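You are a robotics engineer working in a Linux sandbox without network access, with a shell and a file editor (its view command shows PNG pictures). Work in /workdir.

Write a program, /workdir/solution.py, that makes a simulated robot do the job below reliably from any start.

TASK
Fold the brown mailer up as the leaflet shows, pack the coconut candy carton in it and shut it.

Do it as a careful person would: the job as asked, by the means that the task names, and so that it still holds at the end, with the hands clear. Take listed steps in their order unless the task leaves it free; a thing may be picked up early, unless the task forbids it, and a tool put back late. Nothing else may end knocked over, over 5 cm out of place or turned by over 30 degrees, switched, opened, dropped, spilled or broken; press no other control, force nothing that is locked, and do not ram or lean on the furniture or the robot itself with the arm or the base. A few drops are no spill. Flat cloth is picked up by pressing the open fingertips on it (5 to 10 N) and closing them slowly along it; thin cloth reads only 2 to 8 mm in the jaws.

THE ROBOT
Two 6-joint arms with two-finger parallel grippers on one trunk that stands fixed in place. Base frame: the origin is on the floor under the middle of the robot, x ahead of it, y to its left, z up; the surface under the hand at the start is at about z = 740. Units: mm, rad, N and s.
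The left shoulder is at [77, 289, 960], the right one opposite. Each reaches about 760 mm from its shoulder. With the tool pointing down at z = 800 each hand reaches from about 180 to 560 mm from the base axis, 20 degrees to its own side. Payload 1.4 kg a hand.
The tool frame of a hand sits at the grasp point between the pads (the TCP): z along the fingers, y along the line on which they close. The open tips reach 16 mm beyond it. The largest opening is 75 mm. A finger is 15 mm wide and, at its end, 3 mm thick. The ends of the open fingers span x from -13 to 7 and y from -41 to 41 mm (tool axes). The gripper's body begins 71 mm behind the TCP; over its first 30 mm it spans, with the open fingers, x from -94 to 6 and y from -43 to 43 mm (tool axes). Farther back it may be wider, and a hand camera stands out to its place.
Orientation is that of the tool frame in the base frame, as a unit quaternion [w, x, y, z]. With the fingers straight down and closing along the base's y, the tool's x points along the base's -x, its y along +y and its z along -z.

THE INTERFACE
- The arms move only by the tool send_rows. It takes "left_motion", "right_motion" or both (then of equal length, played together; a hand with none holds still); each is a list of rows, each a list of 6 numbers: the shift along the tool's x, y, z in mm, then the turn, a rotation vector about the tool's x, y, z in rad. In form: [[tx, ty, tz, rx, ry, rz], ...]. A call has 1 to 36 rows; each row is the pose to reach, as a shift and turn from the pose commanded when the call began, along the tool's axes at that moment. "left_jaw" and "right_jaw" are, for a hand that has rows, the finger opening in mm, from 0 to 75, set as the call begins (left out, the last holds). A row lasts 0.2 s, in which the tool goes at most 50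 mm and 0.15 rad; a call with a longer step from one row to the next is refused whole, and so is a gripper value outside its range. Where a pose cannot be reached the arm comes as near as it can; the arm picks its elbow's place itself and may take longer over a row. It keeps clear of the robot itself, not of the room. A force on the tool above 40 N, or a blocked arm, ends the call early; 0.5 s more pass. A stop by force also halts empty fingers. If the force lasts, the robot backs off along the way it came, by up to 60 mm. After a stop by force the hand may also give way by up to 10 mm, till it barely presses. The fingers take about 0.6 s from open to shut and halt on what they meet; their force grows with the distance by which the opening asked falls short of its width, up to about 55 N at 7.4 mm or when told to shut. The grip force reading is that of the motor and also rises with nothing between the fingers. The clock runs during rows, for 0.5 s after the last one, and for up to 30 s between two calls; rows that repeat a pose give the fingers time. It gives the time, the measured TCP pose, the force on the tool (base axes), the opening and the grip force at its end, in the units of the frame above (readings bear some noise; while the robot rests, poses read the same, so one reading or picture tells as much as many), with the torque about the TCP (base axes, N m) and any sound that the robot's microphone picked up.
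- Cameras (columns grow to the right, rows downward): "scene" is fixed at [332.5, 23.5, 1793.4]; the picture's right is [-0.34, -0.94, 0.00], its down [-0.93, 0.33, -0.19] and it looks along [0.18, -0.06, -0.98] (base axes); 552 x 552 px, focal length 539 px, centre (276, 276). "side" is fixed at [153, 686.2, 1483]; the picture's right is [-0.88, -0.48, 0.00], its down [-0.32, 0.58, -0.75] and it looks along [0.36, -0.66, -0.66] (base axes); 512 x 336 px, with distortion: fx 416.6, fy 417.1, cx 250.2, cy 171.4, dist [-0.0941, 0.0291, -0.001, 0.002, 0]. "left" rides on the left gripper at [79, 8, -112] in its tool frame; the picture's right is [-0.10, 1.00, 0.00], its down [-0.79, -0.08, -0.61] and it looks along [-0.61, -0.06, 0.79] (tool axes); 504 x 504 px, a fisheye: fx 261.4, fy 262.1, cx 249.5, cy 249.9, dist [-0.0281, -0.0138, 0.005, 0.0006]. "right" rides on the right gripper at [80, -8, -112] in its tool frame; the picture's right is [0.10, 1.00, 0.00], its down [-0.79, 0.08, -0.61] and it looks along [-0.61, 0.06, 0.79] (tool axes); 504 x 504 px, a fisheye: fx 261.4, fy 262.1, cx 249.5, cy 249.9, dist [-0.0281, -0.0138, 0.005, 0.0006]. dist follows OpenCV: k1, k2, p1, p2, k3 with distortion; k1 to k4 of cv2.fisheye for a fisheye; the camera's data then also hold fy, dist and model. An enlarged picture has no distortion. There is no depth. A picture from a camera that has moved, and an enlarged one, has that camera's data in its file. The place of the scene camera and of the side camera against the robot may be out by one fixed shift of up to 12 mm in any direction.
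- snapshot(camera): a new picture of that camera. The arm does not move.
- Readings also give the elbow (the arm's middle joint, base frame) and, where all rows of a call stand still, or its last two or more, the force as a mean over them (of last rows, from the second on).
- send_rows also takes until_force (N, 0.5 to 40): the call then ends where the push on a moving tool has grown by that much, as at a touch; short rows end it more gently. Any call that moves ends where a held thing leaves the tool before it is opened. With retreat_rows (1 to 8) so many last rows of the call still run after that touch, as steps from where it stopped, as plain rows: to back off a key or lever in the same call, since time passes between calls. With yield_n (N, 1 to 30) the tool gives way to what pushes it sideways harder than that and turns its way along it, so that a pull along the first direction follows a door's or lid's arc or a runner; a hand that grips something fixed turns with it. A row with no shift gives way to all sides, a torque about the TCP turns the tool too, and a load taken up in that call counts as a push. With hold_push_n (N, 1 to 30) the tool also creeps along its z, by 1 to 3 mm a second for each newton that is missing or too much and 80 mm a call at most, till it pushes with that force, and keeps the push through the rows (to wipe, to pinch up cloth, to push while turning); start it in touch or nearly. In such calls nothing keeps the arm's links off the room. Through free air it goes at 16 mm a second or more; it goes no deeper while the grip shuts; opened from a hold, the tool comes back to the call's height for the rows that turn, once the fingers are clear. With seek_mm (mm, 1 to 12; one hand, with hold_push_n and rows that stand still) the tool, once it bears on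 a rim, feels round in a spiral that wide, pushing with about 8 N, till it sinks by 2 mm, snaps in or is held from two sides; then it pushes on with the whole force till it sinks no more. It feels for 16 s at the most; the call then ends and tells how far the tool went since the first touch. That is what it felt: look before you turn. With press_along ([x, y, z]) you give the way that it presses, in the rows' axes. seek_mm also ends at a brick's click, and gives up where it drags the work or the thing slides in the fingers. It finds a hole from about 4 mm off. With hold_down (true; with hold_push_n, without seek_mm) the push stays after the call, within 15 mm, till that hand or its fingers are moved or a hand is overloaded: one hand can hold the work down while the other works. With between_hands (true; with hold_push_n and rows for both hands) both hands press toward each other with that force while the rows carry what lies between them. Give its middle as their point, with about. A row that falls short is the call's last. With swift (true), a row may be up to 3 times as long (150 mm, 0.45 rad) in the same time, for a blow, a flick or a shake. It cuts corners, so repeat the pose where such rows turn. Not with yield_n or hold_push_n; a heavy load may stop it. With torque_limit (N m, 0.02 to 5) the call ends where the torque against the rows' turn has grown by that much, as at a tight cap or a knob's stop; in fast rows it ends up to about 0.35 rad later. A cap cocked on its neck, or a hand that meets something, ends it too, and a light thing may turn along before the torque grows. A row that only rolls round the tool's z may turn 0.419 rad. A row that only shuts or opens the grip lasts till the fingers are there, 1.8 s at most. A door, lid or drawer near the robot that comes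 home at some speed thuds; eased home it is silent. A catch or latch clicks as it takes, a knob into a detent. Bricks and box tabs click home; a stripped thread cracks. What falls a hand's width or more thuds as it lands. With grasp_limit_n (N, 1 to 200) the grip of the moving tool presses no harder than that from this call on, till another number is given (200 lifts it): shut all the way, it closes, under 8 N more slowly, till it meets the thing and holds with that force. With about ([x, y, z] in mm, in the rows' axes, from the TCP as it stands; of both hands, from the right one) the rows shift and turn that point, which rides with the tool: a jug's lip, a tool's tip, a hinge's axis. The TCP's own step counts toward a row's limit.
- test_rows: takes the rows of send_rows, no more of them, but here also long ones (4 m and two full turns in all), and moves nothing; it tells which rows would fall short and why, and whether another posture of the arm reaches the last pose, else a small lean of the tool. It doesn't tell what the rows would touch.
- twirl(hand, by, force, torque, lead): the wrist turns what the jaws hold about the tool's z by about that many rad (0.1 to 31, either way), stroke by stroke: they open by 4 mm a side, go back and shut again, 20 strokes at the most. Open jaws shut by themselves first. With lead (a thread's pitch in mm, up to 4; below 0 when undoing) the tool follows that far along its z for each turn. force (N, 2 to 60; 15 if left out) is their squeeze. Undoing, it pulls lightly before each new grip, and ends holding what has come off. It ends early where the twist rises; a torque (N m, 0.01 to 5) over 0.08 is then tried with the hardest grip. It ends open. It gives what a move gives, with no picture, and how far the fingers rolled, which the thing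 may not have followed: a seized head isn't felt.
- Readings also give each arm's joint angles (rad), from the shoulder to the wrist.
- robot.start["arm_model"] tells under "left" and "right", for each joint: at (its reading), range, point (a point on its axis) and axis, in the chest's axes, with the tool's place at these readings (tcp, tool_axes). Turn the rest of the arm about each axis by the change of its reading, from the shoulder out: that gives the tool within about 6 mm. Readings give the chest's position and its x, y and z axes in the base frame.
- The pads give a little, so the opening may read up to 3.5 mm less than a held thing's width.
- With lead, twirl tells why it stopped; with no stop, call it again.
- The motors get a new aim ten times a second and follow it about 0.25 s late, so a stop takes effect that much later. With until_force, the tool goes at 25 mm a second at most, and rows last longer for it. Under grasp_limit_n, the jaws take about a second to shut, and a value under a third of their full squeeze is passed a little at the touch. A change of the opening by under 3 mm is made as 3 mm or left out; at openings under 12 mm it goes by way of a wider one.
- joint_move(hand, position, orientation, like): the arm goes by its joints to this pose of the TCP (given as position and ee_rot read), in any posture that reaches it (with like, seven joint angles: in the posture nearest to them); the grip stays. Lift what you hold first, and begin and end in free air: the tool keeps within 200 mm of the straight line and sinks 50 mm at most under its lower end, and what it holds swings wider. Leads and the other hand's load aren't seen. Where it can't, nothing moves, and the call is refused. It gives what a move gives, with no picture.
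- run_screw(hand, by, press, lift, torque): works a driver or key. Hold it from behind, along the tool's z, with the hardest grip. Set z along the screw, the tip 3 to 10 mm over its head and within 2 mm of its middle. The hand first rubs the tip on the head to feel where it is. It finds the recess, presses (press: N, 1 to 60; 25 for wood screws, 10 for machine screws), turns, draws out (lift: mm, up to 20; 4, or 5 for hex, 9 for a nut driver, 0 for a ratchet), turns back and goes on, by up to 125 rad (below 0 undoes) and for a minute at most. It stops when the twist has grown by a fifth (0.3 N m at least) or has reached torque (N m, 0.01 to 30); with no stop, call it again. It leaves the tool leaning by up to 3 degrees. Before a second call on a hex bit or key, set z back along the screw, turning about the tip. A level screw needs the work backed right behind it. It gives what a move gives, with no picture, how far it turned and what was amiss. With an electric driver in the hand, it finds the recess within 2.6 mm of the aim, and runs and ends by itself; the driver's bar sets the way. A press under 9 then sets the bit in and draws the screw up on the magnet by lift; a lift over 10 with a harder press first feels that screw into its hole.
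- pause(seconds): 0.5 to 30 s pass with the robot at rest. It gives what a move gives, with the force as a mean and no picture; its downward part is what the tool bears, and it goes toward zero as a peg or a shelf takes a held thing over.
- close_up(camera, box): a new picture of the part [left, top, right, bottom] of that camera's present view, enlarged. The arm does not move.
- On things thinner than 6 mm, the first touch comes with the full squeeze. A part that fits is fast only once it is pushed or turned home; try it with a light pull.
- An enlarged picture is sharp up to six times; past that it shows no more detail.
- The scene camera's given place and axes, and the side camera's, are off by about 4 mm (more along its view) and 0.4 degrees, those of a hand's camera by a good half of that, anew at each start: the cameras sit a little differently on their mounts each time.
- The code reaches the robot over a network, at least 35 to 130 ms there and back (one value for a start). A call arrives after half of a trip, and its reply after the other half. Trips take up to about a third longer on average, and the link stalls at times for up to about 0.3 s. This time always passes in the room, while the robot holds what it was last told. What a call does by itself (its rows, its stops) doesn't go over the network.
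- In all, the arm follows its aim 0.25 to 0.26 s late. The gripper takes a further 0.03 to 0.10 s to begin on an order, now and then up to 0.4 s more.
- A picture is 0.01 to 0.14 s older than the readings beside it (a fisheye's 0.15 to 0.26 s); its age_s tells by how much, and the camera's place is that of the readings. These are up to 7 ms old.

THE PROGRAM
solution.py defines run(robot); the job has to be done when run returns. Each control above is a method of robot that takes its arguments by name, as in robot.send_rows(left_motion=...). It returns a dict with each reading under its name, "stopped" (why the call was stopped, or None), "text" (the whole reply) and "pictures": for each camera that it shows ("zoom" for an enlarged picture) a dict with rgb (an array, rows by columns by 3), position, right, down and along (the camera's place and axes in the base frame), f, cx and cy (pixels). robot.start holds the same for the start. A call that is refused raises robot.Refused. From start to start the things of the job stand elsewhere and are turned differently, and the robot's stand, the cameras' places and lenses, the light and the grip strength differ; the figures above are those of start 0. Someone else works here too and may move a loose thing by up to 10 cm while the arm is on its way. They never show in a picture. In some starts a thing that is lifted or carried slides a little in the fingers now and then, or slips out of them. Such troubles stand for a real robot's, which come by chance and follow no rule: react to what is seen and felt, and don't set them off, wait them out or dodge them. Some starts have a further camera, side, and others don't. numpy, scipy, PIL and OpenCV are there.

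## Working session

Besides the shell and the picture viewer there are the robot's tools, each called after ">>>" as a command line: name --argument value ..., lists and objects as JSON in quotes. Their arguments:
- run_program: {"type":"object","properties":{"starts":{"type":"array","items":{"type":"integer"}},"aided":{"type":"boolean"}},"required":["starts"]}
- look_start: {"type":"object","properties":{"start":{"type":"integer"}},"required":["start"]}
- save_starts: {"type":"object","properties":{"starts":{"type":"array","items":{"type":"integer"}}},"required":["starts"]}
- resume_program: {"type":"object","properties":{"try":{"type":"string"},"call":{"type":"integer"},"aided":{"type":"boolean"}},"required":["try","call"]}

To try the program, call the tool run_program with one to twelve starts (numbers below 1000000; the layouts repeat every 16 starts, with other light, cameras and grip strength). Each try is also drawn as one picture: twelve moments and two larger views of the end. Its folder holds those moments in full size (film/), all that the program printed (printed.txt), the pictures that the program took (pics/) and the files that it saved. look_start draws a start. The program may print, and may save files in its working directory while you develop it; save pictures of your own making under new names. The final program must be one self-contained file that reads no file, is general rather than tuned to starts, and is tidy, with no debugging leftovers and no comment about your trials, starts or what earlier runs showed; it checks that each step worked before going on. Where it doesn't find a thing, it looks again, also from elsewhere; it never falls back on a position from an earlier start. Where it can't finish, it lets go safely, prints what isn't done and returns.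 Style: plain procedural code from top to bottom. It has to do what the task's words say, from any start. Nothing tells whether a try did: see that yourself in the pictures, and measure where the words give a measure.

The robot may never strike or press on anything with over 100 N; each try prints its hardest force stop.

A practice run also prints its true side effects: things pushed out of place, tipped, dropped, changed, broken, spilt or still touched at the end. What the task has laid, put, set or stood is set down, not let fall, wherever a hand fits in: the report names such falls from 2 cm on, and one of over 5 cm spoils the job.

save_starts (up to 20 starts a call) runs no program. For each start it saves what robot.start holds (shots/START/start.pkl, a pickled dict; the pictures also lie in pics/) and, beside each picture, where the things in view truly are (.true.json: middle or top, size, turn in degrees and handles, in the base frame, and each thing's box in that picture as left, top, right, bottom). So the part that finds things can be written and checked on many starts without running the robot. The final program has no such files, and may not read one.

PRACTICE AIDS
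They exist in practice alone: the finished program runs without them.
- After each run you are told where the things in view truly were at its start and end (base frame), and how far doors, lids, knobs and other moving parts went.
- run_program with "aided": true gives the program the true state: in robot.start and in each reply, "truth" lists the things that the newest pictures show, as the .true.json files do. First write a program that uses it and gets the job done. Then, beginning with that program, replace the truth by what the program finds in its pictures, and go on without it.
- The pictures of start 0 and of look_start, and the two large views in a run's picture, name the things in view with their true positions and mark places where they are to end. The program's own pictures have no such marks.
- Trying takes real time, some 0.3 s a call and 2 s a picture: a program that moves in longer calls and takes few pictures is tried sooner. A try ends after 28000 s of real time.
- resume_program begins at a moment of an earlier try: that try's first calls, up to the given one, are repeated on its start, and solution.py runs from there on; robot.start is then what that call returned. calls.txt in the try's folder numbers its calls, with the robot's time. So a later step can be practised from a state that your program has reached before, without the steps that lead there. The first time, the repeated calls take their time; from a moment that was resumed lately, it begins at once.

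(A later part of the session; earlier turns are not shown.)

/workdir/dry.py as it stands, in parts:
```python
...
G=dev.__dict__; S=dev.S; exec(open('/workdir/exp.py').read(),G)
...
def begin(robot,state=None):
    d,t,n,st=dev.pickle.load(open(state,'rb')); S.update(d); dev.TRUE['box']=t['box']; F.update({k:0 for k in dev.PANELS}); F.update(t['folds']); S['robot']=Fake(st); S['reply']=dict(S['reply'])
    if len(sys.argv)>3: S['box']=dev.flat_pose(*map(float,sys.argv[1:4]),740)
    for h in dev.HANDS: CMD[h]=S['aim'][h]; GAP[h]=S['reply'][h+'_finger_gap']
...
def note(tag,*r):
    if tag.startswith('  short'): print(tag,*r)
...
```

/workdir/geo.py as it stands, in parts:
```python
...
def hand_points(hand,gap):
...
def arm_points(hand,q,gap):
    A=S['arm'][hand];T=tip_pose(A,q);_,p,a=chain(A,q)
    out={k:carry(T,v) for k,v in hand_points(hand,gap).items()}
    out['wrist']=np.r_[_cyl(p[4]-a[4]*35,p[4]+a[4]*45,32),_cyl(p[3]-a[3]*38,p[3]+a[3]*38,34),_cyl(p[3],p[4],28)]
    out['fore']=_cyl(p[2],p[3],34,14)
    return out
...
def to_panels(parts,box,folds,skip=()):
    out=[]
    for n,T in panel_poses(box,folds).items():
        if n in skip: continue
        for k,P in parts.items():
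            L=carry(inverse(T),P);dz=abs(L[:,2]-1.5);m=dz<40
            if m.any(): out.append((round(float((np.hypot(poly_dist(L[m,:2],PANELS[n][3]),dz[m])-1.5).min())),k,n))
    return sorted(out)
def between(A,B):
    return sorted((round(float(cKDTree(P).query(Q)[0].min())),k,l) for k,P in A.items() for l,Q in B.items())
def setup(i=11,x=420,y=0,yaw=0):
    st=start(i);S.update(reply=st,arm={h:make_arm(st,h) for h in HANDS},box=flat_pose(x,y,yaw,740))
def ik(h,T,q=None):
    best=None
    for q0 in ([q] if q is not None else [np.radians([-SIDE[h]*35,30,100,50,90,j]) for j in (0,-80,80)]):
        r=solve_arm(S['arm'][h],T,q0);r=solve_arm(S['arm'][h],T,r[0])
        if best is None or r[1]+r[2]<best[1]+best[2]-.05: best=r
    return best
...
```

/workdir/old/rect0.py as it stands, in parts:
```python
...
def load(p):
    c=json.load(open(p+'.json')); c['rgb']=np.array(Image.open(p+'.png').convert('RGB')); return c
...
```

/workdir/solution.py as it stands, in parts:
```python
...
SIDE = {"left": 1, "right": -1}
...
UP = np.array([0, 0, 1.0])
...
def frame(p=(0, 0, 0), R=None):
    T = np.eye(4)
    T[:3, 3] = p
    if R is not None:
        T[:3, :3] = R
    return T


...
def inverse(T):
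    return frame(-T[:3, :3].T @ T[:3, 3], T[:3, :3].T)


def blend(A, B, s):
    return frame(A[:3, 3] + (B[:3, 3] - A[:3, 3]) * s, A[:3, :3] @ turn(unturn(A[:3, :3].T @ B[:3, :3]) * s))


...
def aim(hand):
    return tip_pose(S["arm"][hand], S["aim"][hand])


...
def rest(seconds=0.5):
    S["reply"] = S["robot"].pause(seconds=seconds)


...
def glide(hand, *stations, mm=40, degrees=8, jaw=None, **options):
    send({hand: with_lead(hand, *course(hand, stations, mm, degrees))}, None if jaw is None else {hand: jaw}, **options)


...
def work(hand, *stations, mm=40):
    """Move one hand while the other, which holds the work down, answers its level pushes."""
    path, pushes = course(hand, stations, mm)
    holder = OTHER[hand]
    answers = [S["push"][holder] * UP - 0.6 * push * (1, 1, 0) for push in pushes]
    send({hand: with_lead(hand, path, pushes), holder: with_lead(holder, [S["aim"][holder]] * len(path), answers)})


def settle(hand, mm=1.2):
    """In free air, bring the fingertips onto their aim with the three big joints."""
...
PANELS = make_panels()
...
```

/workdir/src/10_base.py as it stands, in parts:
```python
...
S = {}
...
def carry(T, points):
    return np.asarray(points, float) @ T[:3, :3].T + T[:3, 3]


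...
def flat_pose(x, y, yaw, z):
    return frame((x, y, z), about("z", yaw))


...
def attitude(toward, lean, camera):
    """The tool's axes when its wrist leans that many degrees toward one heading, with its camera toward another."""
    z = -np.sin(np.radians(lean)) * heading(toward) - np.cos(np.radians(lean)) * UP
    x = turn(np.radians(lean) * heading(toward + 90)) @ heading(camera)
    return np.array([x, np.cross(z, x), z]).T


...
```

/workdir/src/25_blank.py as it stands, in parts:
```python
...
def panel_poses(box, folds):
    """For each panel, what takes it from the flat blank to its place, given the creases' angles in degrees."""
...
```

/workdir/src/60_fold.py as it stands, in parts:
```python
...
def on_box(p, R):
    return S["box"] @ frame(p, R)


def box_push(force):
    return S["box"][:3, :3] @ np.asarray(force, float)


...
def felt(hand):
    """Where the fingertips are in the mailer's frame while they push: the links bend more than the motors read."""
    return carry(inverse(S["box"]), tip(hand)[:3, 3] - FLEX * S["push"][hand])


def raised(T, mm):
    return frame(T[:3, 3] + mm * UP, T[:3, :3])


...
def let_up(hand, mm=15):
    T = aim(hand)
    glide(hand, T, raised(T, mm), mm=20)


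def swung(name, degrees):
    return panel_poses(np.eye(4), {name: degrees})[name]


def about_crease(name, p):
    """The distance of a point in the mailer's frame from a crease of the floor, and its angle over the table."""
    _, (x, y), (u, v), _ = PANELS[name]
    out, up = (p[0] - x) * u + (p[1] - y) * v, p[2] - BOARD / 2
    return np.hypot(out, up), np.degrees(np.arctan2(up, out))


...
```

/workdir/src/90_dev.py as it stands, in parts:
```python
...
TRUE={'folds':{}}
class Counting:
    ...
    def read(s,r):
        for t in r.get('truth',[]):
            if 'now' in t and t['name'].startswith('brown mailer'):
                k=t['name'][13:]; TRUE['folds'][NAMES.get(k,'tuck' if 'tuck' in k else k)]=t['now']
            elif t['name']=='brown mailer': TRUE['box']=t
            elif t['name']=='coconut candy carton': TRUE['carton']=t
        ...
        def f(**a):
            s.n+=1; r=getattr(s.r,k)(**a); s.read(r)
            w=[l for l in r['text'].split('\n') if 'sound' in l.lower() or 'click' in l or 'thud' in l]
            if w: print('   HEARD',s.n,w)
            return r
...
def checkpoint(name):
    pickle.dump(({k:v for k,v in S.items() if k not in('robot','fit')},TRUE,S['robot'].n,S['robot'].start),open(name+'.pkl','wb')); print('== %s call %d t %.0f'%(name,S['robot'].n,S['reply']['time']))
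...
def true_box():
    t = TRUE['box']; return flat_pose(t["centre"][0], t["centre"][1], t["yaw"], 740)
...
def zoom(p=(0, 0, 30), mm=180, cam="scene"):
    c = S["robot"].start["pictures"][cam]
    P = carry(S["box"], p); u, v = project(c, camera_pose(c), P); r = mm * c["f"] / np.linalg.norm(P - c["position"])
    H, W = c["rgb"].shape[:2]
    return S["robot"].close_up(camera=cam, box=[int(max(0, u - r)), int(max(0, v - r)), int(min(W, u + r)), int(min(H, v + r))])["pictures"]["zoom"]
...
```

```bash
cd /workdir; cat dry.py dev.py geo.py pv.py; cat src/30_see.py src/40_calib.py; ls runs/030_start11 runs/030_start11/pics | head -60
```

```text
"""dry run of exp.py: checks reach, arm-arm distance (commanded and aimed) and hand-panel distance. usage: dry.py [x y yaw]"""
import sys,types,geo,dev,numpy as np
G=dev.__dict__; S=dev.S; exec(open('/workdir/exp.py').read(),G)
F=dev.TRUE['folds']; GAP={'left':0,'right':0}; CMD={}; PATH={}; MOVING=[]; LOG=[]
class Fake:
    n=0
    def __init__(s,st): s.start=st
    def __getattr__(s,k): return lambda **a: S['reply']
def begin(robot,state=None):
    d,t,n,st=dev.pickle.load(open(state,'rb')); S.update(d); dev.TRUE['box']=t['box']; F.update({k:0 for k in dev.PANELS}); F.update(t['folds']); S['robot']=Fake(st); S['reply']=dict(S['reply'])
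    if len(sys.argv)>3: S['box']=dev.flat_pose(*map(float,sys.argv[1:4]),740)
    for h in dev.HANDS: CMD[h]=S['aim'][h]; GAP[h]=S['reply'][h+'_finger_gap']
_wl=G['with_lead']
def with_lead(h,path,pushes): PATH[h]=path; return _wl(h,path,pushes)
def send(commands,jaws=None,**o):
    GAP.update(jaws or {}); n=max(len(c) for c in commands.values()); worst={}
    for i in sorted(set(list(range(0,n,2))+[n-1])):
        real={h:geo.arm_points(h,PATH[h][min(i,len(PATH[h])-1)] if h in commands else S['aim'][h],GAP[h]) for h in dev.HANDS}
        for h in commands: CMD[h]=commands[h][min(i,len(commands[h])-1)]
        cmd={h:geo.arm_points(h,CMD[h],GAP[h]) for h in dev.HANDS}
        c=[('cmd',[b for b in geo.between(cmd['left'],cmd['right']) if 'cam' not in b and ('finger' not in b or 'wrist' in b)][0],22),('arms',geo.between(real['left'],real['right'])[0],20)]
        for h in commands:
            r=geo.to_panels({k:v for k,v in real[h].items() if k!='finger'},S['box'],F)
            if r: c.append((h,r[0],8))
            r=geo.to_panels({'finger':real[h]['finger']},S['box'],F)
            if r and '-f' in sys.argv: c.append((h+'f',r[0],3))
            c.append((h+' table',min((round(float(P[:,2].min()-740)),k) for k,P in real[h].items() if k!='finger'),12))
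            q=np.degrees(PATH[h][min(i,len(PATH[h])-1)]); rg=np.degrees(S['arm'][h]['range']); m=np.minimum(q-rg[:,0],rg[:,1]-q); m[2]=q[2]-17
            c.append((h+' joint',(round(float(m.min())),'J%d'%(m.argmin()+1)),6))
        for k,v,lim in c:
            if v[0]<lim and (k not in worst or v<worst[k]): worst[k]=v
    S['rows']=S.get('rows',0)+n*.2+.7
    if worst:
        f=sys._getframe(1); names=[]
        while f and f.f_code.co_name!='<module>': names.append('%s:%d'%(f.f_code.co_name,f.f_lineno)); f=f.f_back
        print('   !',names[-1],names[-2] if len(names)>2 else '',worst)
    for h in commands: S['reply'][h+'_joint angles']=np.insert(S['aim'][h],2,0); S['reply'][h+'_finger_gap']=GAP[h]
def jump(h,q): dev.take_stock(h,q); CMD[h]=q; S['reply'][h+'_joint angles']=np.insert(q,2,0)
def folded(fn,i):
    def f(*a,**k):
        r=fn(*a,**k); F[a[1]]=a[i]*.59; return r
    return f
def note(tag,*r):
    if tag.startswith('  short'): print(tag,*r)
G.update(begin=begin,with_lead=with_lead,send=send,jump=jump,refresh=lambda *a:None,zoom=lambda *a,**k:None,checkpoint=lambda n:print('==',n,round(S.get('rows',0))),note=note,FLEX=0,DRY=True)
G['pry_up']=folded(G['pry_up'],7); G['push_over']=folded(G['push_over'],5)
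G['run'](None)
import glob,json,pickle
from PIL import Image
for _f in sorted(glob.glob('/workdir/src/*.py')): exec(compile(open(_f).read(),_f,'exec'))
def start(i): return pickle.load(open(f'/workdir/shots/{i}/start.pkl','rb'))
def loadpic(p):
    c=json.load(open(p+'.json')); c['rgb']=np.array(Image.open(p+'.png').convert('RGB'))
    for k in ('position','right','down','along'): c[k]=np.array(c[k])
    return c
def sheet(ims,n,path='/workdir/v/a.png',size=None):
    if size: ims=[cv2.resize(i,(size,size*i.shape[0]//i.shape[1]),interpolation=cv2.INTER_AREA) for i in ims]
    h=max(i.shape[0] for i in ims);w=max(i.shape[1] for i in ims)
    W=np.zeros((h*((len(ims)+n-1)//n),w*n,3),np.uint8)
    for k,i in enumerate(ims): W[k//n*h:k//n*h+i.shape[0],k%n*w:k%n*w+i.shape[1]]=i
    Image.fromarray(W).save(path)
from dev import *
from scipy.spatial import cKDTree
def _box(lo,hi,st=6):
    g=[np.linspace(a,b,max(2,int((b-a)/st)+2)) for a,b in zip(lo,hi)]
    P=np.stack(np.meshgrid(*g,indexing='ij'),-1).reshape(-1,3)
    return P[((P==lo)|(P==hi)).any(1)]
def _cyl(a,b,r,st=8):
    a,b=np.array(a,float),np.array(b,float);d=b-a;L=np.linalg.norm(d);d/=L;u=np.cross(d,[.3,.5,.8]);u/=np.linalg.norm(u);v=np.cross(d,u)
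    return np.array([a+d*s+r*(u*np.cos(t)+v*np.sin(t)) for s in np.linspace(0,L,int(L/st)+2) for t in np.linspace(0,2*np.pi,int(6.3*r/st)+1)[:-1]])
_H={}
def hand_points(hand,gap):
    k=(hand,round(gap))
    if k in _H: return _H[k]
    F=[]
    for h in list(range(0,30,3))+list(range(30,76,5)):
        lo=np.interp(h,[0,20,40,50,66,75],[-6,-24,-42,-52,-94,-94]); th=np.interp(h,[0,25,65,75],[3,7,21,21])
        for x in np.linspace(lo,6,int((6-lo)/5)+2):
            for s in (-1,1): F+=[(x,s*gap/2,-h),(x,s*min(gap/2+th,max(43,gap/2+min(th,8))),-h)]
    parts={'finger':np.array(F),'body':np.r_[_box((-94,-43,-117),(6,43,-75)),_cyl((-44,0,-117),(-44,0,-205),36)],
      'cam':np.r_[_box((68,8*SIDE[hand]-12,-142),(94,8*SIDE[hand]+12,-116)),_cyl((-10,0,-170),(79,8*SIDE[hand],-132),7)]}
    _H[k]=parts; return parts
def arm_points(hand,q,gap):
    A=S['arm'][hand];T=tip_pose(A,q);_,p,a=chain(A,q)
    out={k:carry(T,v) for k,v in hand_points(hand,gap).items()}
    out['wrist']=np.r_[_cyl(p[4]-a[4]*35,p[4]+a[4]*45,32),_cyl(p[3]-a[3]*38,p[3]+a[3]*38,34),_cyl(p[3],p[4],28)]
    out['fore']=_cyl(p[2],p[3],34,14)
    return out
def poly_dist(P,poly):
    a=poly;b=np.roll(poly,-1,0);d=b-a
    t=np.clip(((P[:,None]-a)*d).sum(-1)/((d*d).sum(-1)+1e-9),0,1);D=np.linalg.norm(P[:,None]-a-t[...,None]*d,axis=-1).min(1)
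    y=P[:,1:2];x=P[:,0:1];c=((a[:,1]>y)!=(b[:,1]>y))&(x<a[:,0]+(y-a[:,1])*d[:,0]/(d[:,1]+1e-12))
    return np.where(c.sum(1)%2,0,D)
def to_panels(parts,box,folds,skip=()):
    out=[]
    for n,T in panel_poses(box,folds).items():
        if n in skip: continue
        for k,P in parts.items():
            L=carry(inverse(T),P);dz=abs(L[:,2]-1.5);m=dz<40
            if m.any(): out.append((round(float((np.hypot(poly_dist(L[m,:2],PANELS[n][3]),dz[m])-1.5).min())),k,n))
    return sorted(out)
def between(A,B):
    return sorted((round(float(cKDTree(P).query(Q)[0].min())),k,l) for k,P in A.items() for l,Q in B.items())
def setup(i=11,x=420,y=0,yaw=0):
    st=start(i);S.update(reply=st,arm={h:make_arm(st,h) for h in HANDS},box=flat_pose(x,y,yaw,740))
def ik(h,T,q=None):
    best=None
    for q0 in ([q] if q is not None else [np.radians([-SIDE[h]*35,30,100,50,90,j]) for j in (0,-80,80)]):
        r=solve_arm(S['arm'][h],T,q0);r=solve_arm(S['arm'][h],T,r[0])
        if best is None or r[1]+r[2]<best[1]+best[2]-.05: best=r
    return best
def draw(scenes,views=((0,90),(0,0),(90,0)),size=330,scale=.55):
    ims=[]
    for arms,folds in scenes:
      for az,el in views:
        R=about('x',-(90-el))@about('z',az); im=np.full((size,size,3),255,np.uint8)
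        px=lambda P:(np.array([size/2,size*(.5 if el>45 else .85)])+(carry(inverse(S['box']),P)@R.T)[:,:2]*(scale,-scale)).astype(np.int32)
        for parts,col in zip(arms,((40,40,220),(20,150,20))):
            for P in parts.values():
                for u,v in px(P):
                    if 0<=u<size and 0<=v<size: im[v,u]=col
        for n,T in panel_poses(S['box'],folds).items():
            o=PANELS[n][3];cv2.polylines(im,[px(carry(T,np.c_[o,np.full(len(o),1.5)]))],True,(170,90,20),1)
        ims.append(im)
    return ims
import sys,glob,cv2,numpy as np
from PIL import Image
run=sorted(glob.glob('/workdir/runs/%03d_*'%int(sys.argv[1])))[0]; pat=sys.argv[2] if len(sys.argv)>2 else '*'
n=int(sys.argv[3]) if len(sys.argv)>3 else 4; size=int(sys.argv[4]) if len(sys.argv)>4 else 380
fs=[f for f in sorted(glob.glob(run+'/pics/*'+pat+'.png')) if '/000_' not in f]
if len(sys.argv)>5: fs=eval('fs[%s]'%sys.argv[5])
ims=[]
for f in fs:
    i=np.array(Image.open(f).convert('RGB')); i=cv2.resize(i,(size,size*i.shape[0]//i.shape[1]),interpolation=cv2.INTER_AREA)
    cv2.putText(i,f.split('/')[-1][:-4],(4,14),0,.45,(255,255,0),1); ims.append(i)
h=max(i.shape[0] for i in ims);W=np.zeros((h*((len(ims)+n-1)//n),size*min(n,len(ims)),3),np.uint8)
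for k,i in enumerate(ims): W[k//n*h:k//n*h+i.shape[0],k%n*size:k%n*size+size]=i
Image.fromarray(W).save('/workdir/v/a.png'); print(len(ims))


# ---------------------------------------------------------------- pictures

def camera_pose(picture):
    axes = np.array([picture["right"], picture["down"], picture["along"]]).T
    return frame(picture["position"], Rotation.from_matrix(axes).as_matrix())


def project(picture, T, points):
    """Pixels (column, row) of points, for a camera at pose T."""
    d = (points - T[:3, 3]) @ T[:3, :3]
    if picture.get("model") == "fisheye":
        r = np.hypot(d[..., 0], d[..., 1]) + 1e-9
        a, k = np.arctan2(r, d[..., 2]), picture["dist"]
        s = a * (1 + a ** 2 * (k[0] + a ** 2 * (k[1] + a ** 2 * (k[2] + a ** 2 * k[3])))) / r
        x, y = d[..., 0] * s, d[..., 1] * s
    else:
        z = np.maximum(d[..., 2], 1e-3)
        x, y = d[..., 0] / z, d[..., 1] / z
        if picture.get("model") == "radial":
            k1, k2, p1, p2, k3 = picture["dist"]
            r2 = np.minimum(x * x + y * y, 2.0)
            s = 1 + r2 * (k1 + r2 * (k2 + r2 * k3))
            x, y = x * s + 2 * p1 * x * y + p2 * (r2 + 2 * x * x), y * s + p1 * (r2 + 2 * y * y) + 2 * p2 * x * y
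    return np.stack([picture["cx"] + picture["f"] * x, picture["cy"] + picture.get("fy", picture["f"]) * y], -1) - 0.5


def sample(image, pixels):
    return ndimage.map_coordinates(image, [pixels[..., 1], pixels[..., 0]], order=1, mode="nearest")


def redness(picture):
    """Above zero on brown board, below on the green table."""
    rgb = cv2.GaussianBlur(picture["rgb"].astype(np.float32), (0, 0), 0.6)
    return (rgb[..., 0] - rgb[..., 1]) / (rgb.sum(-1) + 30)


def find_edges(picture, red, T, points, outward, reach):
    """Search across projected edges for the step from board to table. Gives where found, the normals, and which."""
    pixels = project(picture, T, points)
    way = project(picture, T, points + np.cross([0, 0, 1], outward)) - pixels
    normal = np.stack([way[:, 1], -way[:, 0]], 1) / (np.linalg.norm(way, axis=1)[:, None] + 1e-9)
    normal *= np.sign(np.sum(normal * (project(picture, T, points + outward) - pixels), 1))[:, None]
    steps = np.arange(-reach - 3, reach + 3.01, 0.5)
    v = sample(red, pixels[:, None] + normal[:, None] * steps[None, :, None])
    drop = v[:, 2:-6] - v[:, 6:-2]
    best = np.where((v[:, :-8] > 0.02) & (v[:, 8:] < -0.03), drop, 0)
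    i, k = np.arange(len(v)), best.argmax(1)
    inside = ((pixels > 3) & (pixels < np.array(red.shape[::-1]) - 4)).all(1)
    found = (best[i, k] > 0.05) & inside & (k > 0) & (k < best.shape[1] - 1)
    k = np.clip(k, 1, best.shape[1] - 2)
    a, b, c = drop[i, k - 1], drop[i, k], drop[i, k + 1]
    at = steps[4:-4][k] + 0.5 * np.clip(0.5 * (a - c) / np.minimum(a - 2 * b + c, -1e-9), -1, 1)
    return pixels + normal * (at[:, None] - 0.33), normal, found


def nudged(T, x):
    return frame(T[:3, 3] + x[:3], turn(x[3:] / 200) @ T[:3, :3])


def fit_camera(picture, T, reaches):
    """The camera's pose in the frame of the flat blank, from a guess T, and how firmly the picture fixes it."""
    flat, ways = along_edges(OUTLINE, 4)
    outward = np.c_[ways[:, 1], -ways[:, 0], np.zeros(len(ways))]
    points = np.c_[flat, np.full(len(flat), BOARD / 2)] + 0.45 * outward
    red, x = redness(picture), np.zeros(6)
    for reach in reaches:
        seen, normal, found = find_edges(picture, red, nudged(T, x), points, outward, reach)

        def misses(v):
            across = np.sum((project(picture, nudged(T, v), points[found]) - seen[found]) * normal[found], 1)
            return np.r_[across, v * (0.1 if reach > 10 else 0.005)]

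        fit = least_squares(misses, x, loss="cauchy", f_scale=max(0.5, reach / 5))
        x = fit.x
    good = int(np.sum(np.abs(fit.fun[:-6]) < 0.7))
    if good < 50 or good < 0.75 * found.sum():
        return None
    spread = 0.6 ** 2 * np.linalg.inv(fit.jac.T @ fit.jac) + np.diag([0.35, 0.35, 0.35, 0.3, 0.3, 0.3]) ** 2
    return nudged(T, x), np.linalg.cholesky(np.linalg.inv(spread)).T


FINGERTIPS = np.array([[5.0, -39, 0], [5.0, 39, 0]])


def find_fingertips(pictures, camera):
    """The pixels of the open fingers' tips, which stand dark against whatever the hand has looked at."""
    bright = np.max([cv2.GaussianBlur(p["rgb"].max(-1).astype(np.float32), (0, 0), 0.5) for p in pictures], 0)
    out = []
    for u, v in project(pictures[0], camera, FINGERTIPS):
        du, dv = np.meshgrid(np.arange(-12, 12, 0.25), np.arange(-12, 14, 0.25))
        patch = sample(bright, np.stack([u + du, v + dv], -1))
        dark = patch < (np.percentile(patch, 3) + np.median(patch[:12])) / 2
        top = int(np.argmax(dark.sum(1) >= 6))
        out.append((u + du[top:top + 8][dark[top:top + 8]].mean(), v + dv[top, 0]))
    return np.array(out)


# ---------------------------------------------------------------- calibration of the arms

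ERRORS = np.r_[np.full(6, np.radians(2.0)), np.radians([0.1, 0.15, 0.3]), 3, 3, 3, np.radians([0.7, 0.7, 0.3]),
               3, 2, 3, np.radians([0.5, 0.5, 1.0]), 2, 2, 2, np.radians([0.25, 0.25, 0.25])]
PLAY = np.radians(0.14)


def with_errors(arm, x):
    """The arm as it would be with these errors of its joints, its foot, its hand and its camera's mount."""
    e, foot = x * ERRORS, frame(arm["point"][0])
    return dict(arm, offset=e[:6], sag=e[6:9], foot=foot @ frame(e[9:12], turn(e[12:15])) @ inverse(foot),
                tip=arm["tip"] @ frame(e[15:18], turn(e[18:21])), camera=arm["camera"] @ frame(e[21:24], turn(e[24:27])))


def calibrate(views, tips, blank):
    """Fit both arms' errors and the blank's pose to the hand cameras' views of the flat blank."""
    plain = {h: make_arm(S["robot"].start, h) for h in HANDS}
    n = len(ERRORS)

    def blank_at(x):
        return blank @ flat_pose(x[-4], x[-3], x[-2] / 4, x[-1] / 10)

    def misses_of(hand, x):
        own = x[:n] if hand == "left" else x[n:2 * n]
        arm, B, out = with_errors(plain[hand], own), inverse(blank_at(x)), [own]
        for q, came, T, weight in views[hand]:
            C = B @ tip_pose(arm, q - PLAY * came) @ arm["camera"]
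            out.append(weight @ np.r_[C[:3, 3] - T[:3, 3], 200 * unturn(C[:3, :3] @ T[:3, :3].T)])
        picture, pixels = tips[hand]
        out.append((project(picture, arm["camera"], FINGERTIPS) - pixels).ravel() / 0.5)
        return np.concatenate(out)

    fit = least_squares(lambda x: np.concatenate([misses_of(h, x) for h in HANDS] + [x[-4:] / 15]),
                        np.zeros(2 * n + 4), loss="soft_l1", f_scale=2.5, max_nfev=15)
    for i, hand in enumerate(HANDS):
        S["arm"][hand] = with_errors(plain[hand], fit.x[i * n:(i + 1) * n])
    S["fit"] = fit
    return blank_at(fit.x)
runs/030_start11:
back.pkl
calls.txt
film
film.png
front.pkl
pics
printed.txt
solution.py
under.pkl

runs/030_start11/pics:
070_scene.json
070_scene.png
079_zoom.json
079_zoom.png
086_scene.json
086_scene.png
087_zoom.json
087_zoom.png
093_scene.json
093_scene.png
094_zoom.json
094_zoom.png
110_scene.json
110_scene.png
111_zoom.json
111_zoom.png
120_scene.json
120_scene.png
133_scene.json
133_scene.png
134_zoom.json
134_zoom.png
```

View /workdir/v/leaf.png

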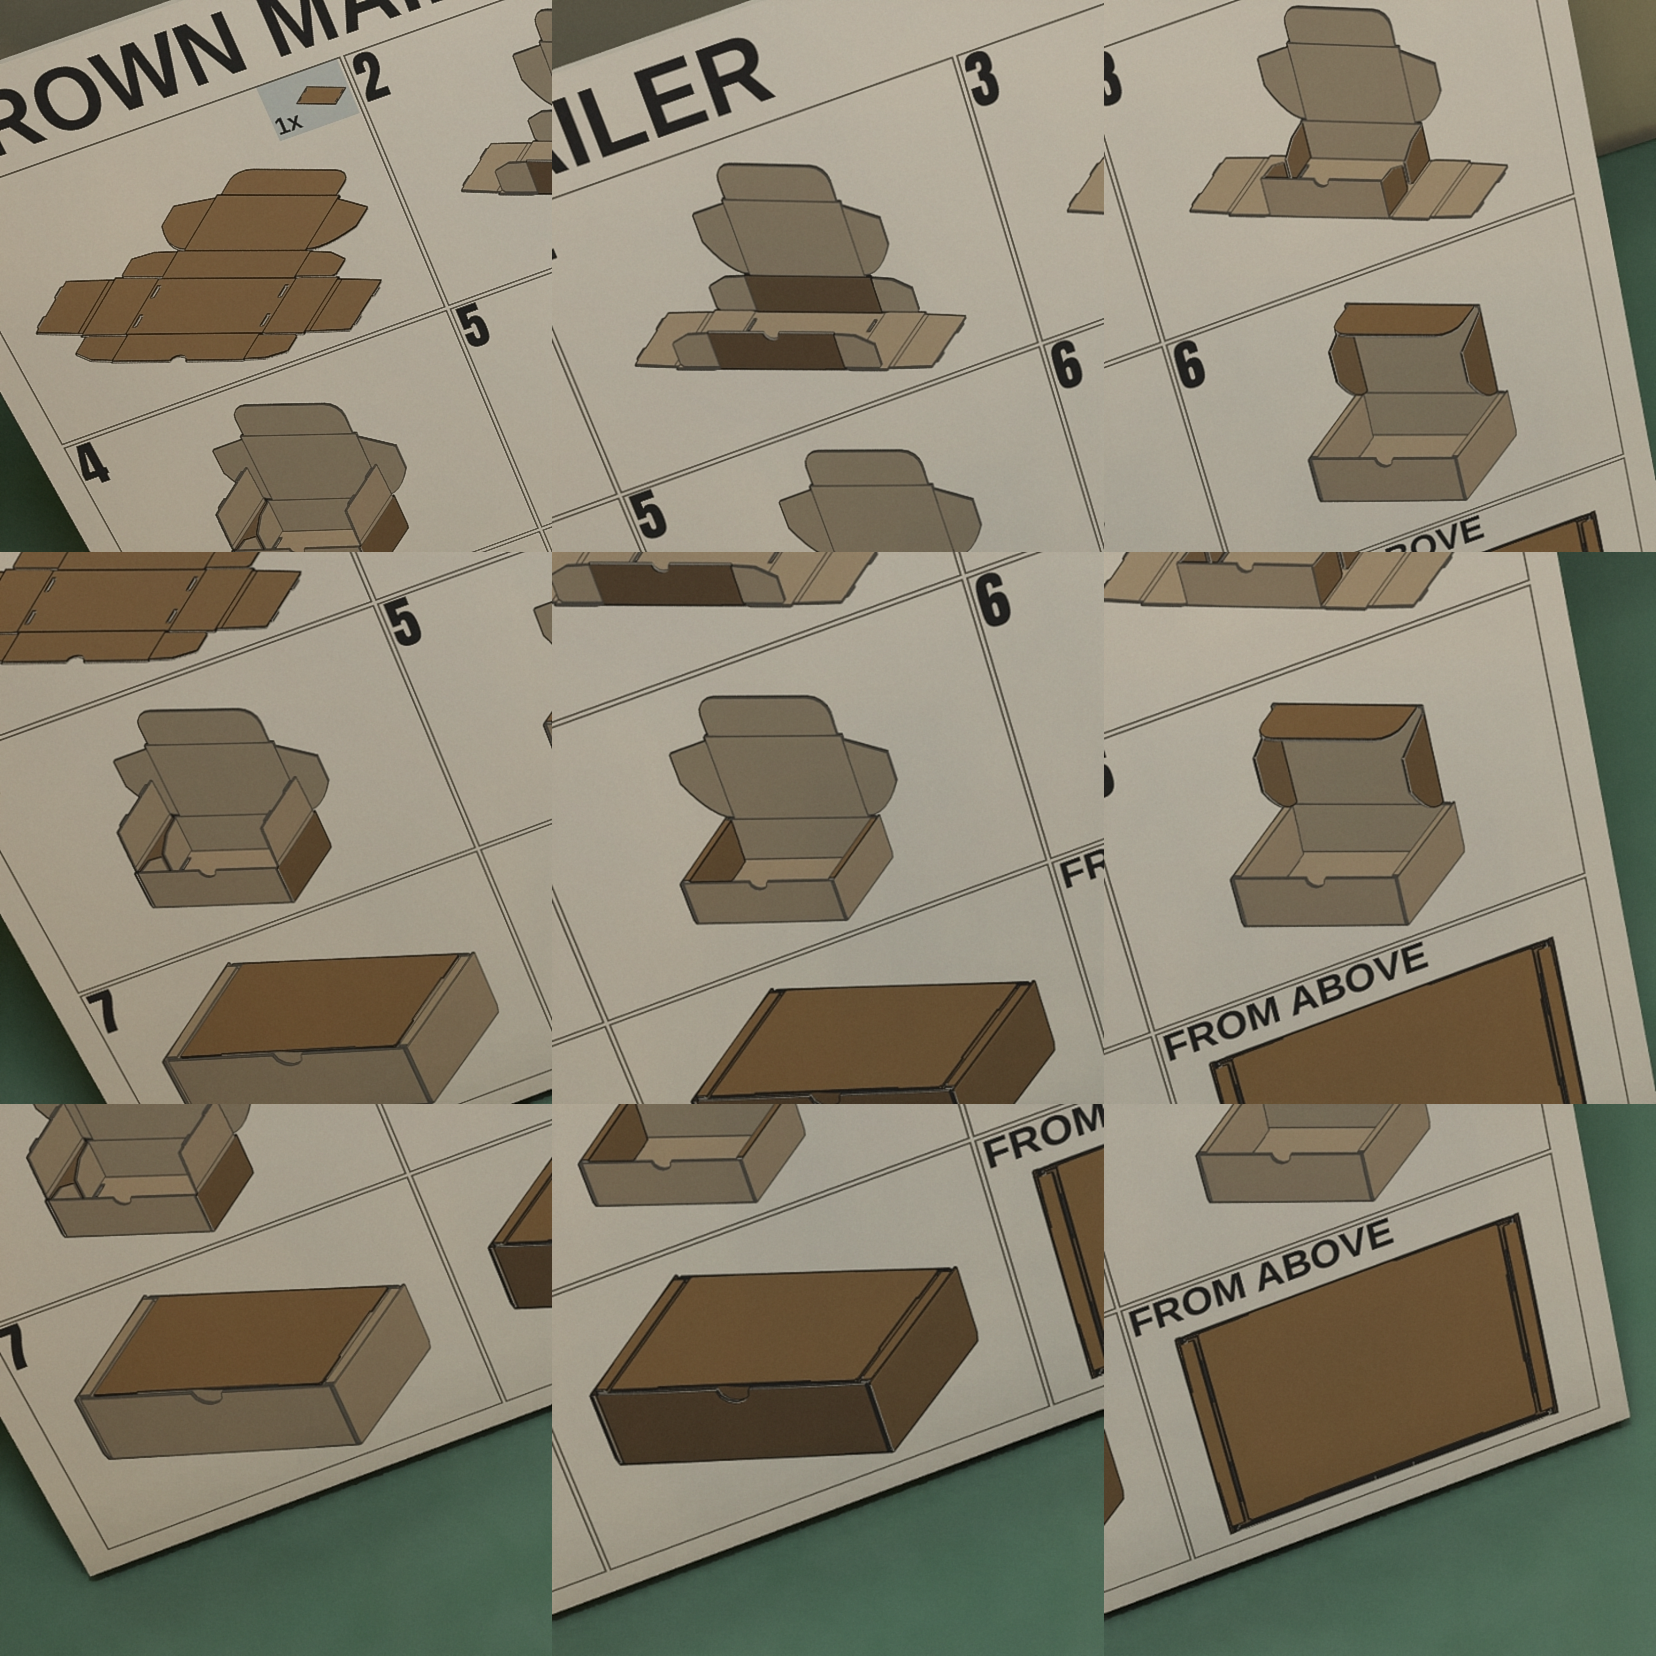

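```bash
cd /workdir; cat > chk.py <<'EOF'
from geo import *
import geo,itertools
def init(x=440,y=0,yaw=-90):
    setup(11,x,y,yaw); S['arm']=pickle.load(open('/workdir/runs/030_start11/front.pkl','rb'))[0]['arm']
def judge(h,T,folds,gap=0,q=None,other=None,tipfree=14,skip=()):
    q,miss,tw=ik(h,T,q); P=arm_points(h,q,gap); L=hand_points(h,gap)['finger']; P['finger']=P['finger'][L[:,2]<-tipfree]
    r=to_panels({k:v for k,v in P.items() if k!='finger'},S['box'],folds,skip); f=to_panels({'f':P['finger']},S['box'],folds,skip)
    d=np.degrees(q); rg=np.degrees(S['arm'][h]['range']); m=np.minimum(d-rg[:,0],rg[:,1]-d); m[2]=d[2]-17
    tb=min((round(float(Q[:,2].min()-740)),k) for k,Q in P.items() if k!='finger')
    return dict(q=q,P=P,miss=round(miss+tw,1),body=r[0] if r else (40,),fin=(f[0][0],f[0][2]) if f else (40,),table=tb,joint=(round(m.min()),'J%d'%(m.argmin()+1)),other=between(P,other)[0] if other else (99,))
def show(tag,j): print(tag,'miss',j['miss'],j['body'],'fin',j['fin'],'tab',j['table'],j['joint'],j['other'] if j['other'][0]<99 else '',np.degrees(j['q']).round())
EOF
cat > t2.py <<'EOF'
from chk import *
init()
F={'front':90,'back':85}
H=judge('left',on_box((-40,-59,30),attitude(180,25,180)),F,3); show('hold',H)
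for yaw in (0,-30,-60):
    S['box']=flat_pose(440,0,yaw,740); show('turn %d'%yaw,judge('left',on_box((-40,-59,30),attitude(180,25,180)),F,3))
S['box']=flat_pose(440,0,-90,740)
def ear(name,a,r=42,z=17,off=6):
    s=-1 if 'front' in name else 1
    F[name]=a; return carry(panel_poses(np.eye(4),F)[name],(89.9+r,s*(59+z),-off))
q=None
for a in (-15,0,30,60,90,120,150):
    t=np.interp(a,[0,60,150],[5,0,-45]); l=np.interp(a,[0,90,150],[62,62,45]); c=t-90
    j=judge('right',on_box(ear('right back ear',a),attitude(t,l,c)),F,q=q,other=H['P']); q=j['q']; show('back %d'%a,j)
F['right back ear']=88
for a in (-15,0,30,60,90,120,150):
    t=np.interp(a,[0,60,150],[-45,-25,10]); l=np.interp(a,[0,90,150],[35,35,40]); c=np.interp(a,[0,60,150],[-60,-50,-50])
    j=judge('right',on_box(ear('right front ear',a),attitude(t,l,c)),F,q=q,other=H['P']); q=j['q']; show('front %d'%a,j)
EOF
python t2.py
```

```text
hold miss 0.0 (36, 'body', 'front') fin (0, 'front') tab (95, 'body') (66, 'J4')  [ 35.  33. 108.  22.  69. -49.]
turn 0 miss 0.0 (36, 'body', 'front') fin (0, 'front') tab (95, 'body') (55, 'J4')  [ 50.  47.  81.  33. 108.  51.]
turn -30 miss 0.0 (36, 'body', 'front') fin (0, 'front') tab (95, 'body') (72, 'J4')  [ 48.  37. 102.  16.  97.  20.]
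turn -60 miss 0.0 (36, 'body', 'front') fin (0, 'front') tab (95, 'body') (77, 'J4')  [ 42.  32. 111.  11.  82. -13.]
back -15 miss 0.0 (29, 'body', 'right inner') fin (0, 'right back ear') tab (14, 'body') (21, 'J3')  [ 2. 83. 38. 65. 28. -7.]
back 0 miss 0.0 (21, 'body', 'right inner') fin (0, 'right back ear') tab (15, 'body') (26, 'J5')  [ 1. 79. 47. 62. 28. -8.]
back 30 miss 0.0 (14, 'body', 'right inner') fin (6, 'right back ear') tab (17, 'body') (26, 'J5')  [ 1. 69. 68. 46. 28. -3.]
back 60 miss 0.0 (16, 'body', 'right inner') fin (12, 'right back ear') tab (19, 'body') (26, 'J5')  [ 3. 62. 82. 31. 28.  6.]
back 90 miss 0.0 (16, 'body', 'right inner') fin (15, 'right back ear') tab (19, 'body') (32, 'J5')  [  5.  51. 110. -15.  34.  38.]
back 120 miss 0.0 (13, 'body', 'right wing') fin (15, 'right back ear') tab (32, 'body') (51, 'J5') (97, 'body', 'body') [ 12.  44. 121. -28.  53.  56.]
back 150 miss 0.0 (-1, 'body', 'right wing') fin (9, 'right back ear') tab (43, 'body') (47, 'J6') (39, 'cam', 'finger') [ 19.  40. 122. -24.  72.  71.]
front -15 miss 0.0 (51, 'body', 'right front ear') fin (-1, 'right front ear') tab (58, 'cam') (74, 'J4') (72, 'body', 'finger') [ 23.  20. 141. -14.  78.  -3.]
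front 0 miss 0.0 (52, 'body', 'right front ear') fin (-1, 'right front ear') tab (58, 'cam') (75, 'J5') (76, 'body', 'finger') [ 22.  21. 139. -13.  77.  -4.]
front 30 miss 0.0 (51, 'body', 'right front ear') fin (-1, 'right front ear') tab (59, 'cam') (68, 'J5') (77, 'body', 'finger') [ 18.  26. 131.  -6.  70. -11.]
front 60 miss 0.0 (20, 'body', 'right wing') fin (-1, 'right front ear') tab (60, 'cam') (63, 'J5') (67, 'body', 'body') [ 18.  31. 121.   3.  65. -17.]
front 90 miss 0.0 (-1, 'body', 'right wing') fin (1, 'right front ear') tab (62, 'body') (58, 'J5') (58, 'body', 'body') [ 18.  37. 109.  13.  60. -16.]
front 120 miss 0.0 (-1, 'body', 'right wing') fin (1, 'right wing') tab (56, 'body') (53, 'J5') (51, 'body', 'body') [ 19.  43. 100.  21.  55. -16.]
front 150 miss 0.0 (-1, 'body', 'lid') fin (2, 'lid') tab (50, 'body') (48, 'J5') (40, 'body', 'body') [ 20.  48.  93.  31.  50. -17.]
```

```bash
cd /workdir; cat > t2.py <<'EOF'
from chk import *
init()
F={'front':90,'back':85}
H=judge('left',on_box((-45,-59,30),attitude(180,30,180)),F,3); show('hold',H)
def ear(name,a,r=42,z=17,off=6):
    s=-1 if 'front' in name else 1
    F[name]=a; return carry(panel_poses(np.eye(4),F)[name],(89.9+r,s*(59+z),-off))
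q=None
for t,l,c in [(-45,55,-135),(-55,50,-145),(-55,55,-145),(-45,55,-150),(-45,55,-120),(-65,45,-155),(-35,60,-125),(-55,45,-55),(-45,50,-45),(-30,55,-30),(-60,50,0),(-45,50,30),(-30,50,45),(-60,35,-30)]:
    j=judge('right',on_box(ear('right back ear',150),attitude(t,l,c)),F,q=q,other=H['P']); show('back %s'%((t,l,c),),j)
F['right back ear']=88
for a in (-15,0,30,60,90,120,150):
    t=np.interp(a,[0,60,150],[-25,-10,0]); l=40; c=t
    j=judge('right',on_box(ear('right front ear',a,z=22),attitude(t,l,c)),F,q=q,other=H['P']); q=j['q']; show('front %d'%a,j)
EOF
python t2.py
```

```text
hold miss 0.0 (32, 'body', 'front') fin (0, 'front') tab (83, 'cam') (62, 'J5')  [ 32.  31. 113.  17.  64. -51.]
back (-45, 55, -135) miss 0.0 (5, 'body', 'right front ear') fin (11, 'right back ear') tab (29, 'body') (44, 'J4') (71, 'cam', 'finger') [ 17.  45. 128. -44.  68.  73.]
back (-55, 50, -145) miss 0.0 (0, 'body', 'right front ear') fin (13, 'right back ear') tab (36, 'body') (37, 'J6') (45, 'cam', 'finger') [ 21.  41. 130. -40.  79.  81.]
back (-55, 55, -145) miss 0.0 (-1, 'body', 'right front ear') fin (14, 'right back ear') tab (29, 'body') (36, 'J6') (54, 'cam', 'finger') [ 21.  44. 133. -50.  78.  82.]
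back (-45, 55, -150) miss 0.0 (0, 'body', 'right front ear') fin (13, 'right back ear') tab (10, 'body') (30, 'J6') (53, 'cam', 'finger') [ 17.  46. 129. -47.  67.  88.]
back (-45, 55, -120) miss 0.0 (0, 'body', 'right wing') fin (8, 'right wing') tab (29, 'body') (46, 'J4') (85, 'body', 'finger') [ 18.  43. 127. -42.  68.  59.]
back (-65, 45, -155) miss 0.0 (1, 'body', 'right front ear') fin (13, 'right back ear') tab (43, 'body') (28, 'J6') (18, 'cam', 'finger') [ 25.  38. 129. -32.  90.  90.]
back (-35, 60, -125) miss 0.0 (8, 'body', 'right wing') fin (8, 'right back ear') tab (21, 'body') (43, 'J4') (98, 'cam', 'finger') [ 14.  49. 124. -45.  55.  67.]
back (-55, 45, -55) miss 0.0 (1, 'body', 'right wing') fin (4, 'right back ear') tab (36, 'cam') (67, 'J4') (33, 'body', 'body') [ 29.  36. 120. -21.  86.  -4.]
back (-45, 50, -45) miss 0.0 (4, 'body', 'right wing') fin (5, 'right back ear') tab (23, 'cam') (59, 'J4') (33, 'body', 'body') [ 26.  36. 124. -29.  75. -12.]
back (-30, 55, -30) miss 0.0 (3, 'body', 'right wing') fin (6, 'right back ear') tab (10, 'cam') (57, 'J5') (44, 'body', 'body') [ 21.  39. 123. -30.  59. -25.]
back (-60, 50, 0) miss 0.0 (-1, 'body', 'front') fin (10, 'right back ear') tab (38, 'body') (52, 'J4') (10, 'body', 'finger') [ 37.  38. 128. -36.  95. -56.]
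back (-45, 50, 30) miss 0.0 (-1, 'body', 'front') fin (2, 'front') tab (36, 'body') (35, 'J6') (16, 'body', 'finger') [ 32.  38. 132. -39.  79. -83.]
back (-30, 50, 45) miss 0.0 (-1, 'body', 'front') fin (1, 'front') tab (36, 'body') (19, 'J6') (32, 'body', 'finger') [ 26.  38. 130. -33.  64. -99.]
back (-60, 35, -30) miss 0.0 (6, 'body', 'lid') fin (0, 'right back ear') tab (67, 'body') (80, 'J2') (1, 'body', 'body') [ 33.  38. 110.  -3.  92. -27.]
front -15 miss 0.0 (54, 'body', 'right front ear') fin (0, 'right front ear') tab (52, 'cam') (60, 'J5') (90, 'body', 'body') [ 19.  20. 141. -11.  62. -38.]
front 0 miss 0.0 (55, 'body', 'right front ear') fin (-1, 'right front ear') tab (52, 'cam') (60, 'J5') (92, 'body', 'finger') [ 18.  21. 139. -10.  62. -39.]
front 30 miss 0.0 (59, 'body', 'right front ear') fin (-1, 'right front ear') tab (52, 'cam') (55, 'J5') (93, 'body', 'finger') [ 16.  26. 129.  -0.  57. -49.]
front 60 miss 0.0 (57, 'body', 'right front ear') fin (0, 'right front ear') tab (52, 'cam') (52, 'J5') (85, 'body', 'finger') [ 16.  31. 120.   9.  54. -57.]
front 90 miss 0.0 (48, 'body', 'front') fin (0, 'right front ear') tab (52, 'cam') (52, 'J5') (65, 'finger', 'finger') [ 19.  34. 114.  12.  54. -58.]
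front 120 miss 0.0 (36, 'body', 'front') fin (-1, 'right front ear') tab (52, 'cam') (52, 'J5') (44, 'finger', 'finger') [ 22.  36. 111.  14.  54. -59.]
front 150 miss 0.0 (26, 'body', 'front') fin (-1, 'right front ear') tab (52, 'cam') (52, 'J5') (28, 'finger', 'finger') [ 24.  36. 111.  14.  54. -59.]
```

```bash
cd /workdir; cp exp.py old/exp_030.py; python - <<'EOF'
import re
s=open('src/60_fold.py').read()
s=s.replace('''    return panel_poses(np.eye(4), {name: degrees})[name]
''','''    return panel_poses(np.eye(4), {**S["folds"], name: degrees})[name]
''')
s=s.replace('''    """The distance of a point in the mailer's frame from a crease of the floor, and its angle over the table."""
    _, (x, y), (u, v), _ = PANELS[name]
''','''    """The distance of a point in the mailer's frame from a panel's crease, and its angle round that crease."""
    _, (x, y), (u, v), _ = PANELS[name]
    p = carry(inverse(swung(name, 0)), p)
''')
s+='''

def sided(hand, toward, lean, camera):
    """An attitude given for the right hand, mirrored for the left."""
    return attitude(toward, lean, camera) if hand == "right" else attitude(180 - toward, lean, 180 - camera)


def on_side(hand, x, y, z):
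    return np.array([-SIDE[hand] * x, y, z])


def grip_front(hand):
    T = on_box(on_side(hand, 45, -59, 30), sided(hand, 0, 30, 0))
    over = frame(T[:3, 3] + box_push((0, -np.tan(np.radians(90 - S["folds"]["front"])) * 45, 0)), T[:3, :3])
    glide(hand, raised(over, 50), jaw=45)
    glide(hand, over, mm=20)
    settle(hand, 2)
    glide(hand, T, T, T, T, jaw=0)
    S["folds"]["front"] = 90


def fold_ear(hand, wall, last):
    name = f"{hand} {wall} ear"
    spot, attitudes = {"back": ((128, 77, -5), [(0, 5, 62, -85), (60, 0, 62, -90), (95, -15, 62, -105), (150, -40, 57, -130)]),
                       "front": ((128, -81, -5), [(0, -25, 40, -25), (60, -10, 40, -10), (150, 0, 40, 0)])}[wall]
    spot, attitudes = on_side(hand, *spot), np.array(attitudes)
    length, behind = about_crease(name, carry(swung(name, 0), spot))

    def station(degrees, force=0):
        T = swung(name, degrees)
        R = sided(hand, *[np.interp(degrees, attitudes[:, 0], column) for column in attitudes.T[1:]])
        return on_box(carry(T, spot), R), box_push(force * T[:3, 2])

    first = S["folds"][name] - 22
    A = station(first)[0]
    glide(hand, frame(A[:3, 3] + box_push(on_side(hand, 60, 0, 70)), A[:3, :3]), frame(A[:3, 3] + box_push(on_side(hand, 30, 0, 15)), A[:3, :3]), A, jaw=0)
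    settle(hand, 2)
    note("behind", hand)
    work(hand, *[station(a, np.interp(a - first, [15, 35, 150], [0, 2.3, 1.4])) for a in np.linspace(first, last, 16)[1:]])
    note("pushed %.0f %.1f" % (about_crease(name, felt(hand))[0], about_crease(name, felt(hand))[1] - behind), hand)
    rest(4)
    zoom(cam="scene", mm=200); note("held", hand)
    work(hand, *[station(a) for a in np.linspace(last, 0.59 * last - 25, 6)[1:]])
    A = aim(hand)
    glide(hand, frame(A[:3, 3] + box_push(on_side(hand, 60, 0, 70)), A[:3, :3]))
'''
open('src/60_fold.py','w').write(s)
EOF
cat >> src/90_dev.py <<'EOF'
def refresh(cam='scene'):
    S['robot'].snapshot(camera=cam); S['box']=true_box(); S['folds']=dict(TRUE['folds'])
EOF
cat > exp.py <<'EOF'
def run(robot):
    begin(robot,'/workdir/runs/030_start11/front.pkl'); F=TRUE['folds']; S['folds']=dict(F)
    glide('right',raised(aim('right'),10),on_box((-25,-150,90),attitude(-90,50,180)),frame((360,-290,880),attitude(180,20,180)))
    let_up('left',85); refresh(); grip_front('left'); note('grip','left')
    B=S['box']; G=flat_pose(440,0,-90,740); rel=inverse(B)@aim('left')
    glide('left',*[blend(B,G,s)@rel for s in np.linspace(0,1,19)[1:]]); settle('left',1.5); refresh(); note('turned','left')
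    glide('left',(aim('left'),-8*UP)); refresh(); note('pressed','left'); zoom(cam='side',mm=300); checkpoint('turned')
    fold_ear('right','back',148); refresh(); note('after','right'); zoom(cam='side',mm=300)
    fold_ear('right','front',148); refresh(); note('after','right'); zoom(cam='side',mm=300); checkpoint('rears')
EOF
python - <<'EOF'
s=open('/workdir/dry.py').read()
s=s.replace("G.update(begin=begin,","def refresh(*a): S['folds']=F\nG.update(begin=begin,").replace("refresh=lambda *a:None","refresh=refresh")
s=s.replace("G['run'](None)","""_sw=G['swung']
G['run'](None)""")
open('/workdir/dry.py','w').write(s)
EOF
sed -i "s/settle('left',1.5); refresh(); note('turned','left')/settle('left',1.5); S['box']=G; refresh(); note('turned','left')/" exp.py
python dry.py; cat src/*.py exp.py > solution.py
```

```text
   ! run:6  {'left': (-1, 'body', 'left wing')}
== turned 14
   ! run:8 fold_ear:136 {'right joint': (0, 'J3')}
== rears 34
```

```bash
cd /workdir; python - <<'EOF'
s=open('src/60_fold.py').read()
s=s.replace("[(0, 5, 62, -85), (60, 0, 62, -90),","[(0, -5, 60, -95), (60, -5, 62, -95),")
s=s.replace("frame(A[:3, 3] + box_push(on_side(hand, 60, 0, 70)), A[:3, :3]), frame(A[:3, 3] + box_push(on_side(hand, 30, 0, 15)), A[:3, :3]), A, jaw=0)","frame(A[:3, 3] + box_push(on_side(hand, 45, -10, 65)), A[:3, :3]), frame(A[:3, 3] + box_push(on_side(hand, 35, 0, 20)), A[:3, :3]), A, jaw=0)")
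open('src/60_fold.py','w').write(s)
EOF
python dry.py; cat src/*.py exp.py > solution.py
```

```text
   ! run:6  {'left': (-1, 'body', 'left wing')}
== turned 14
== rears 34
```

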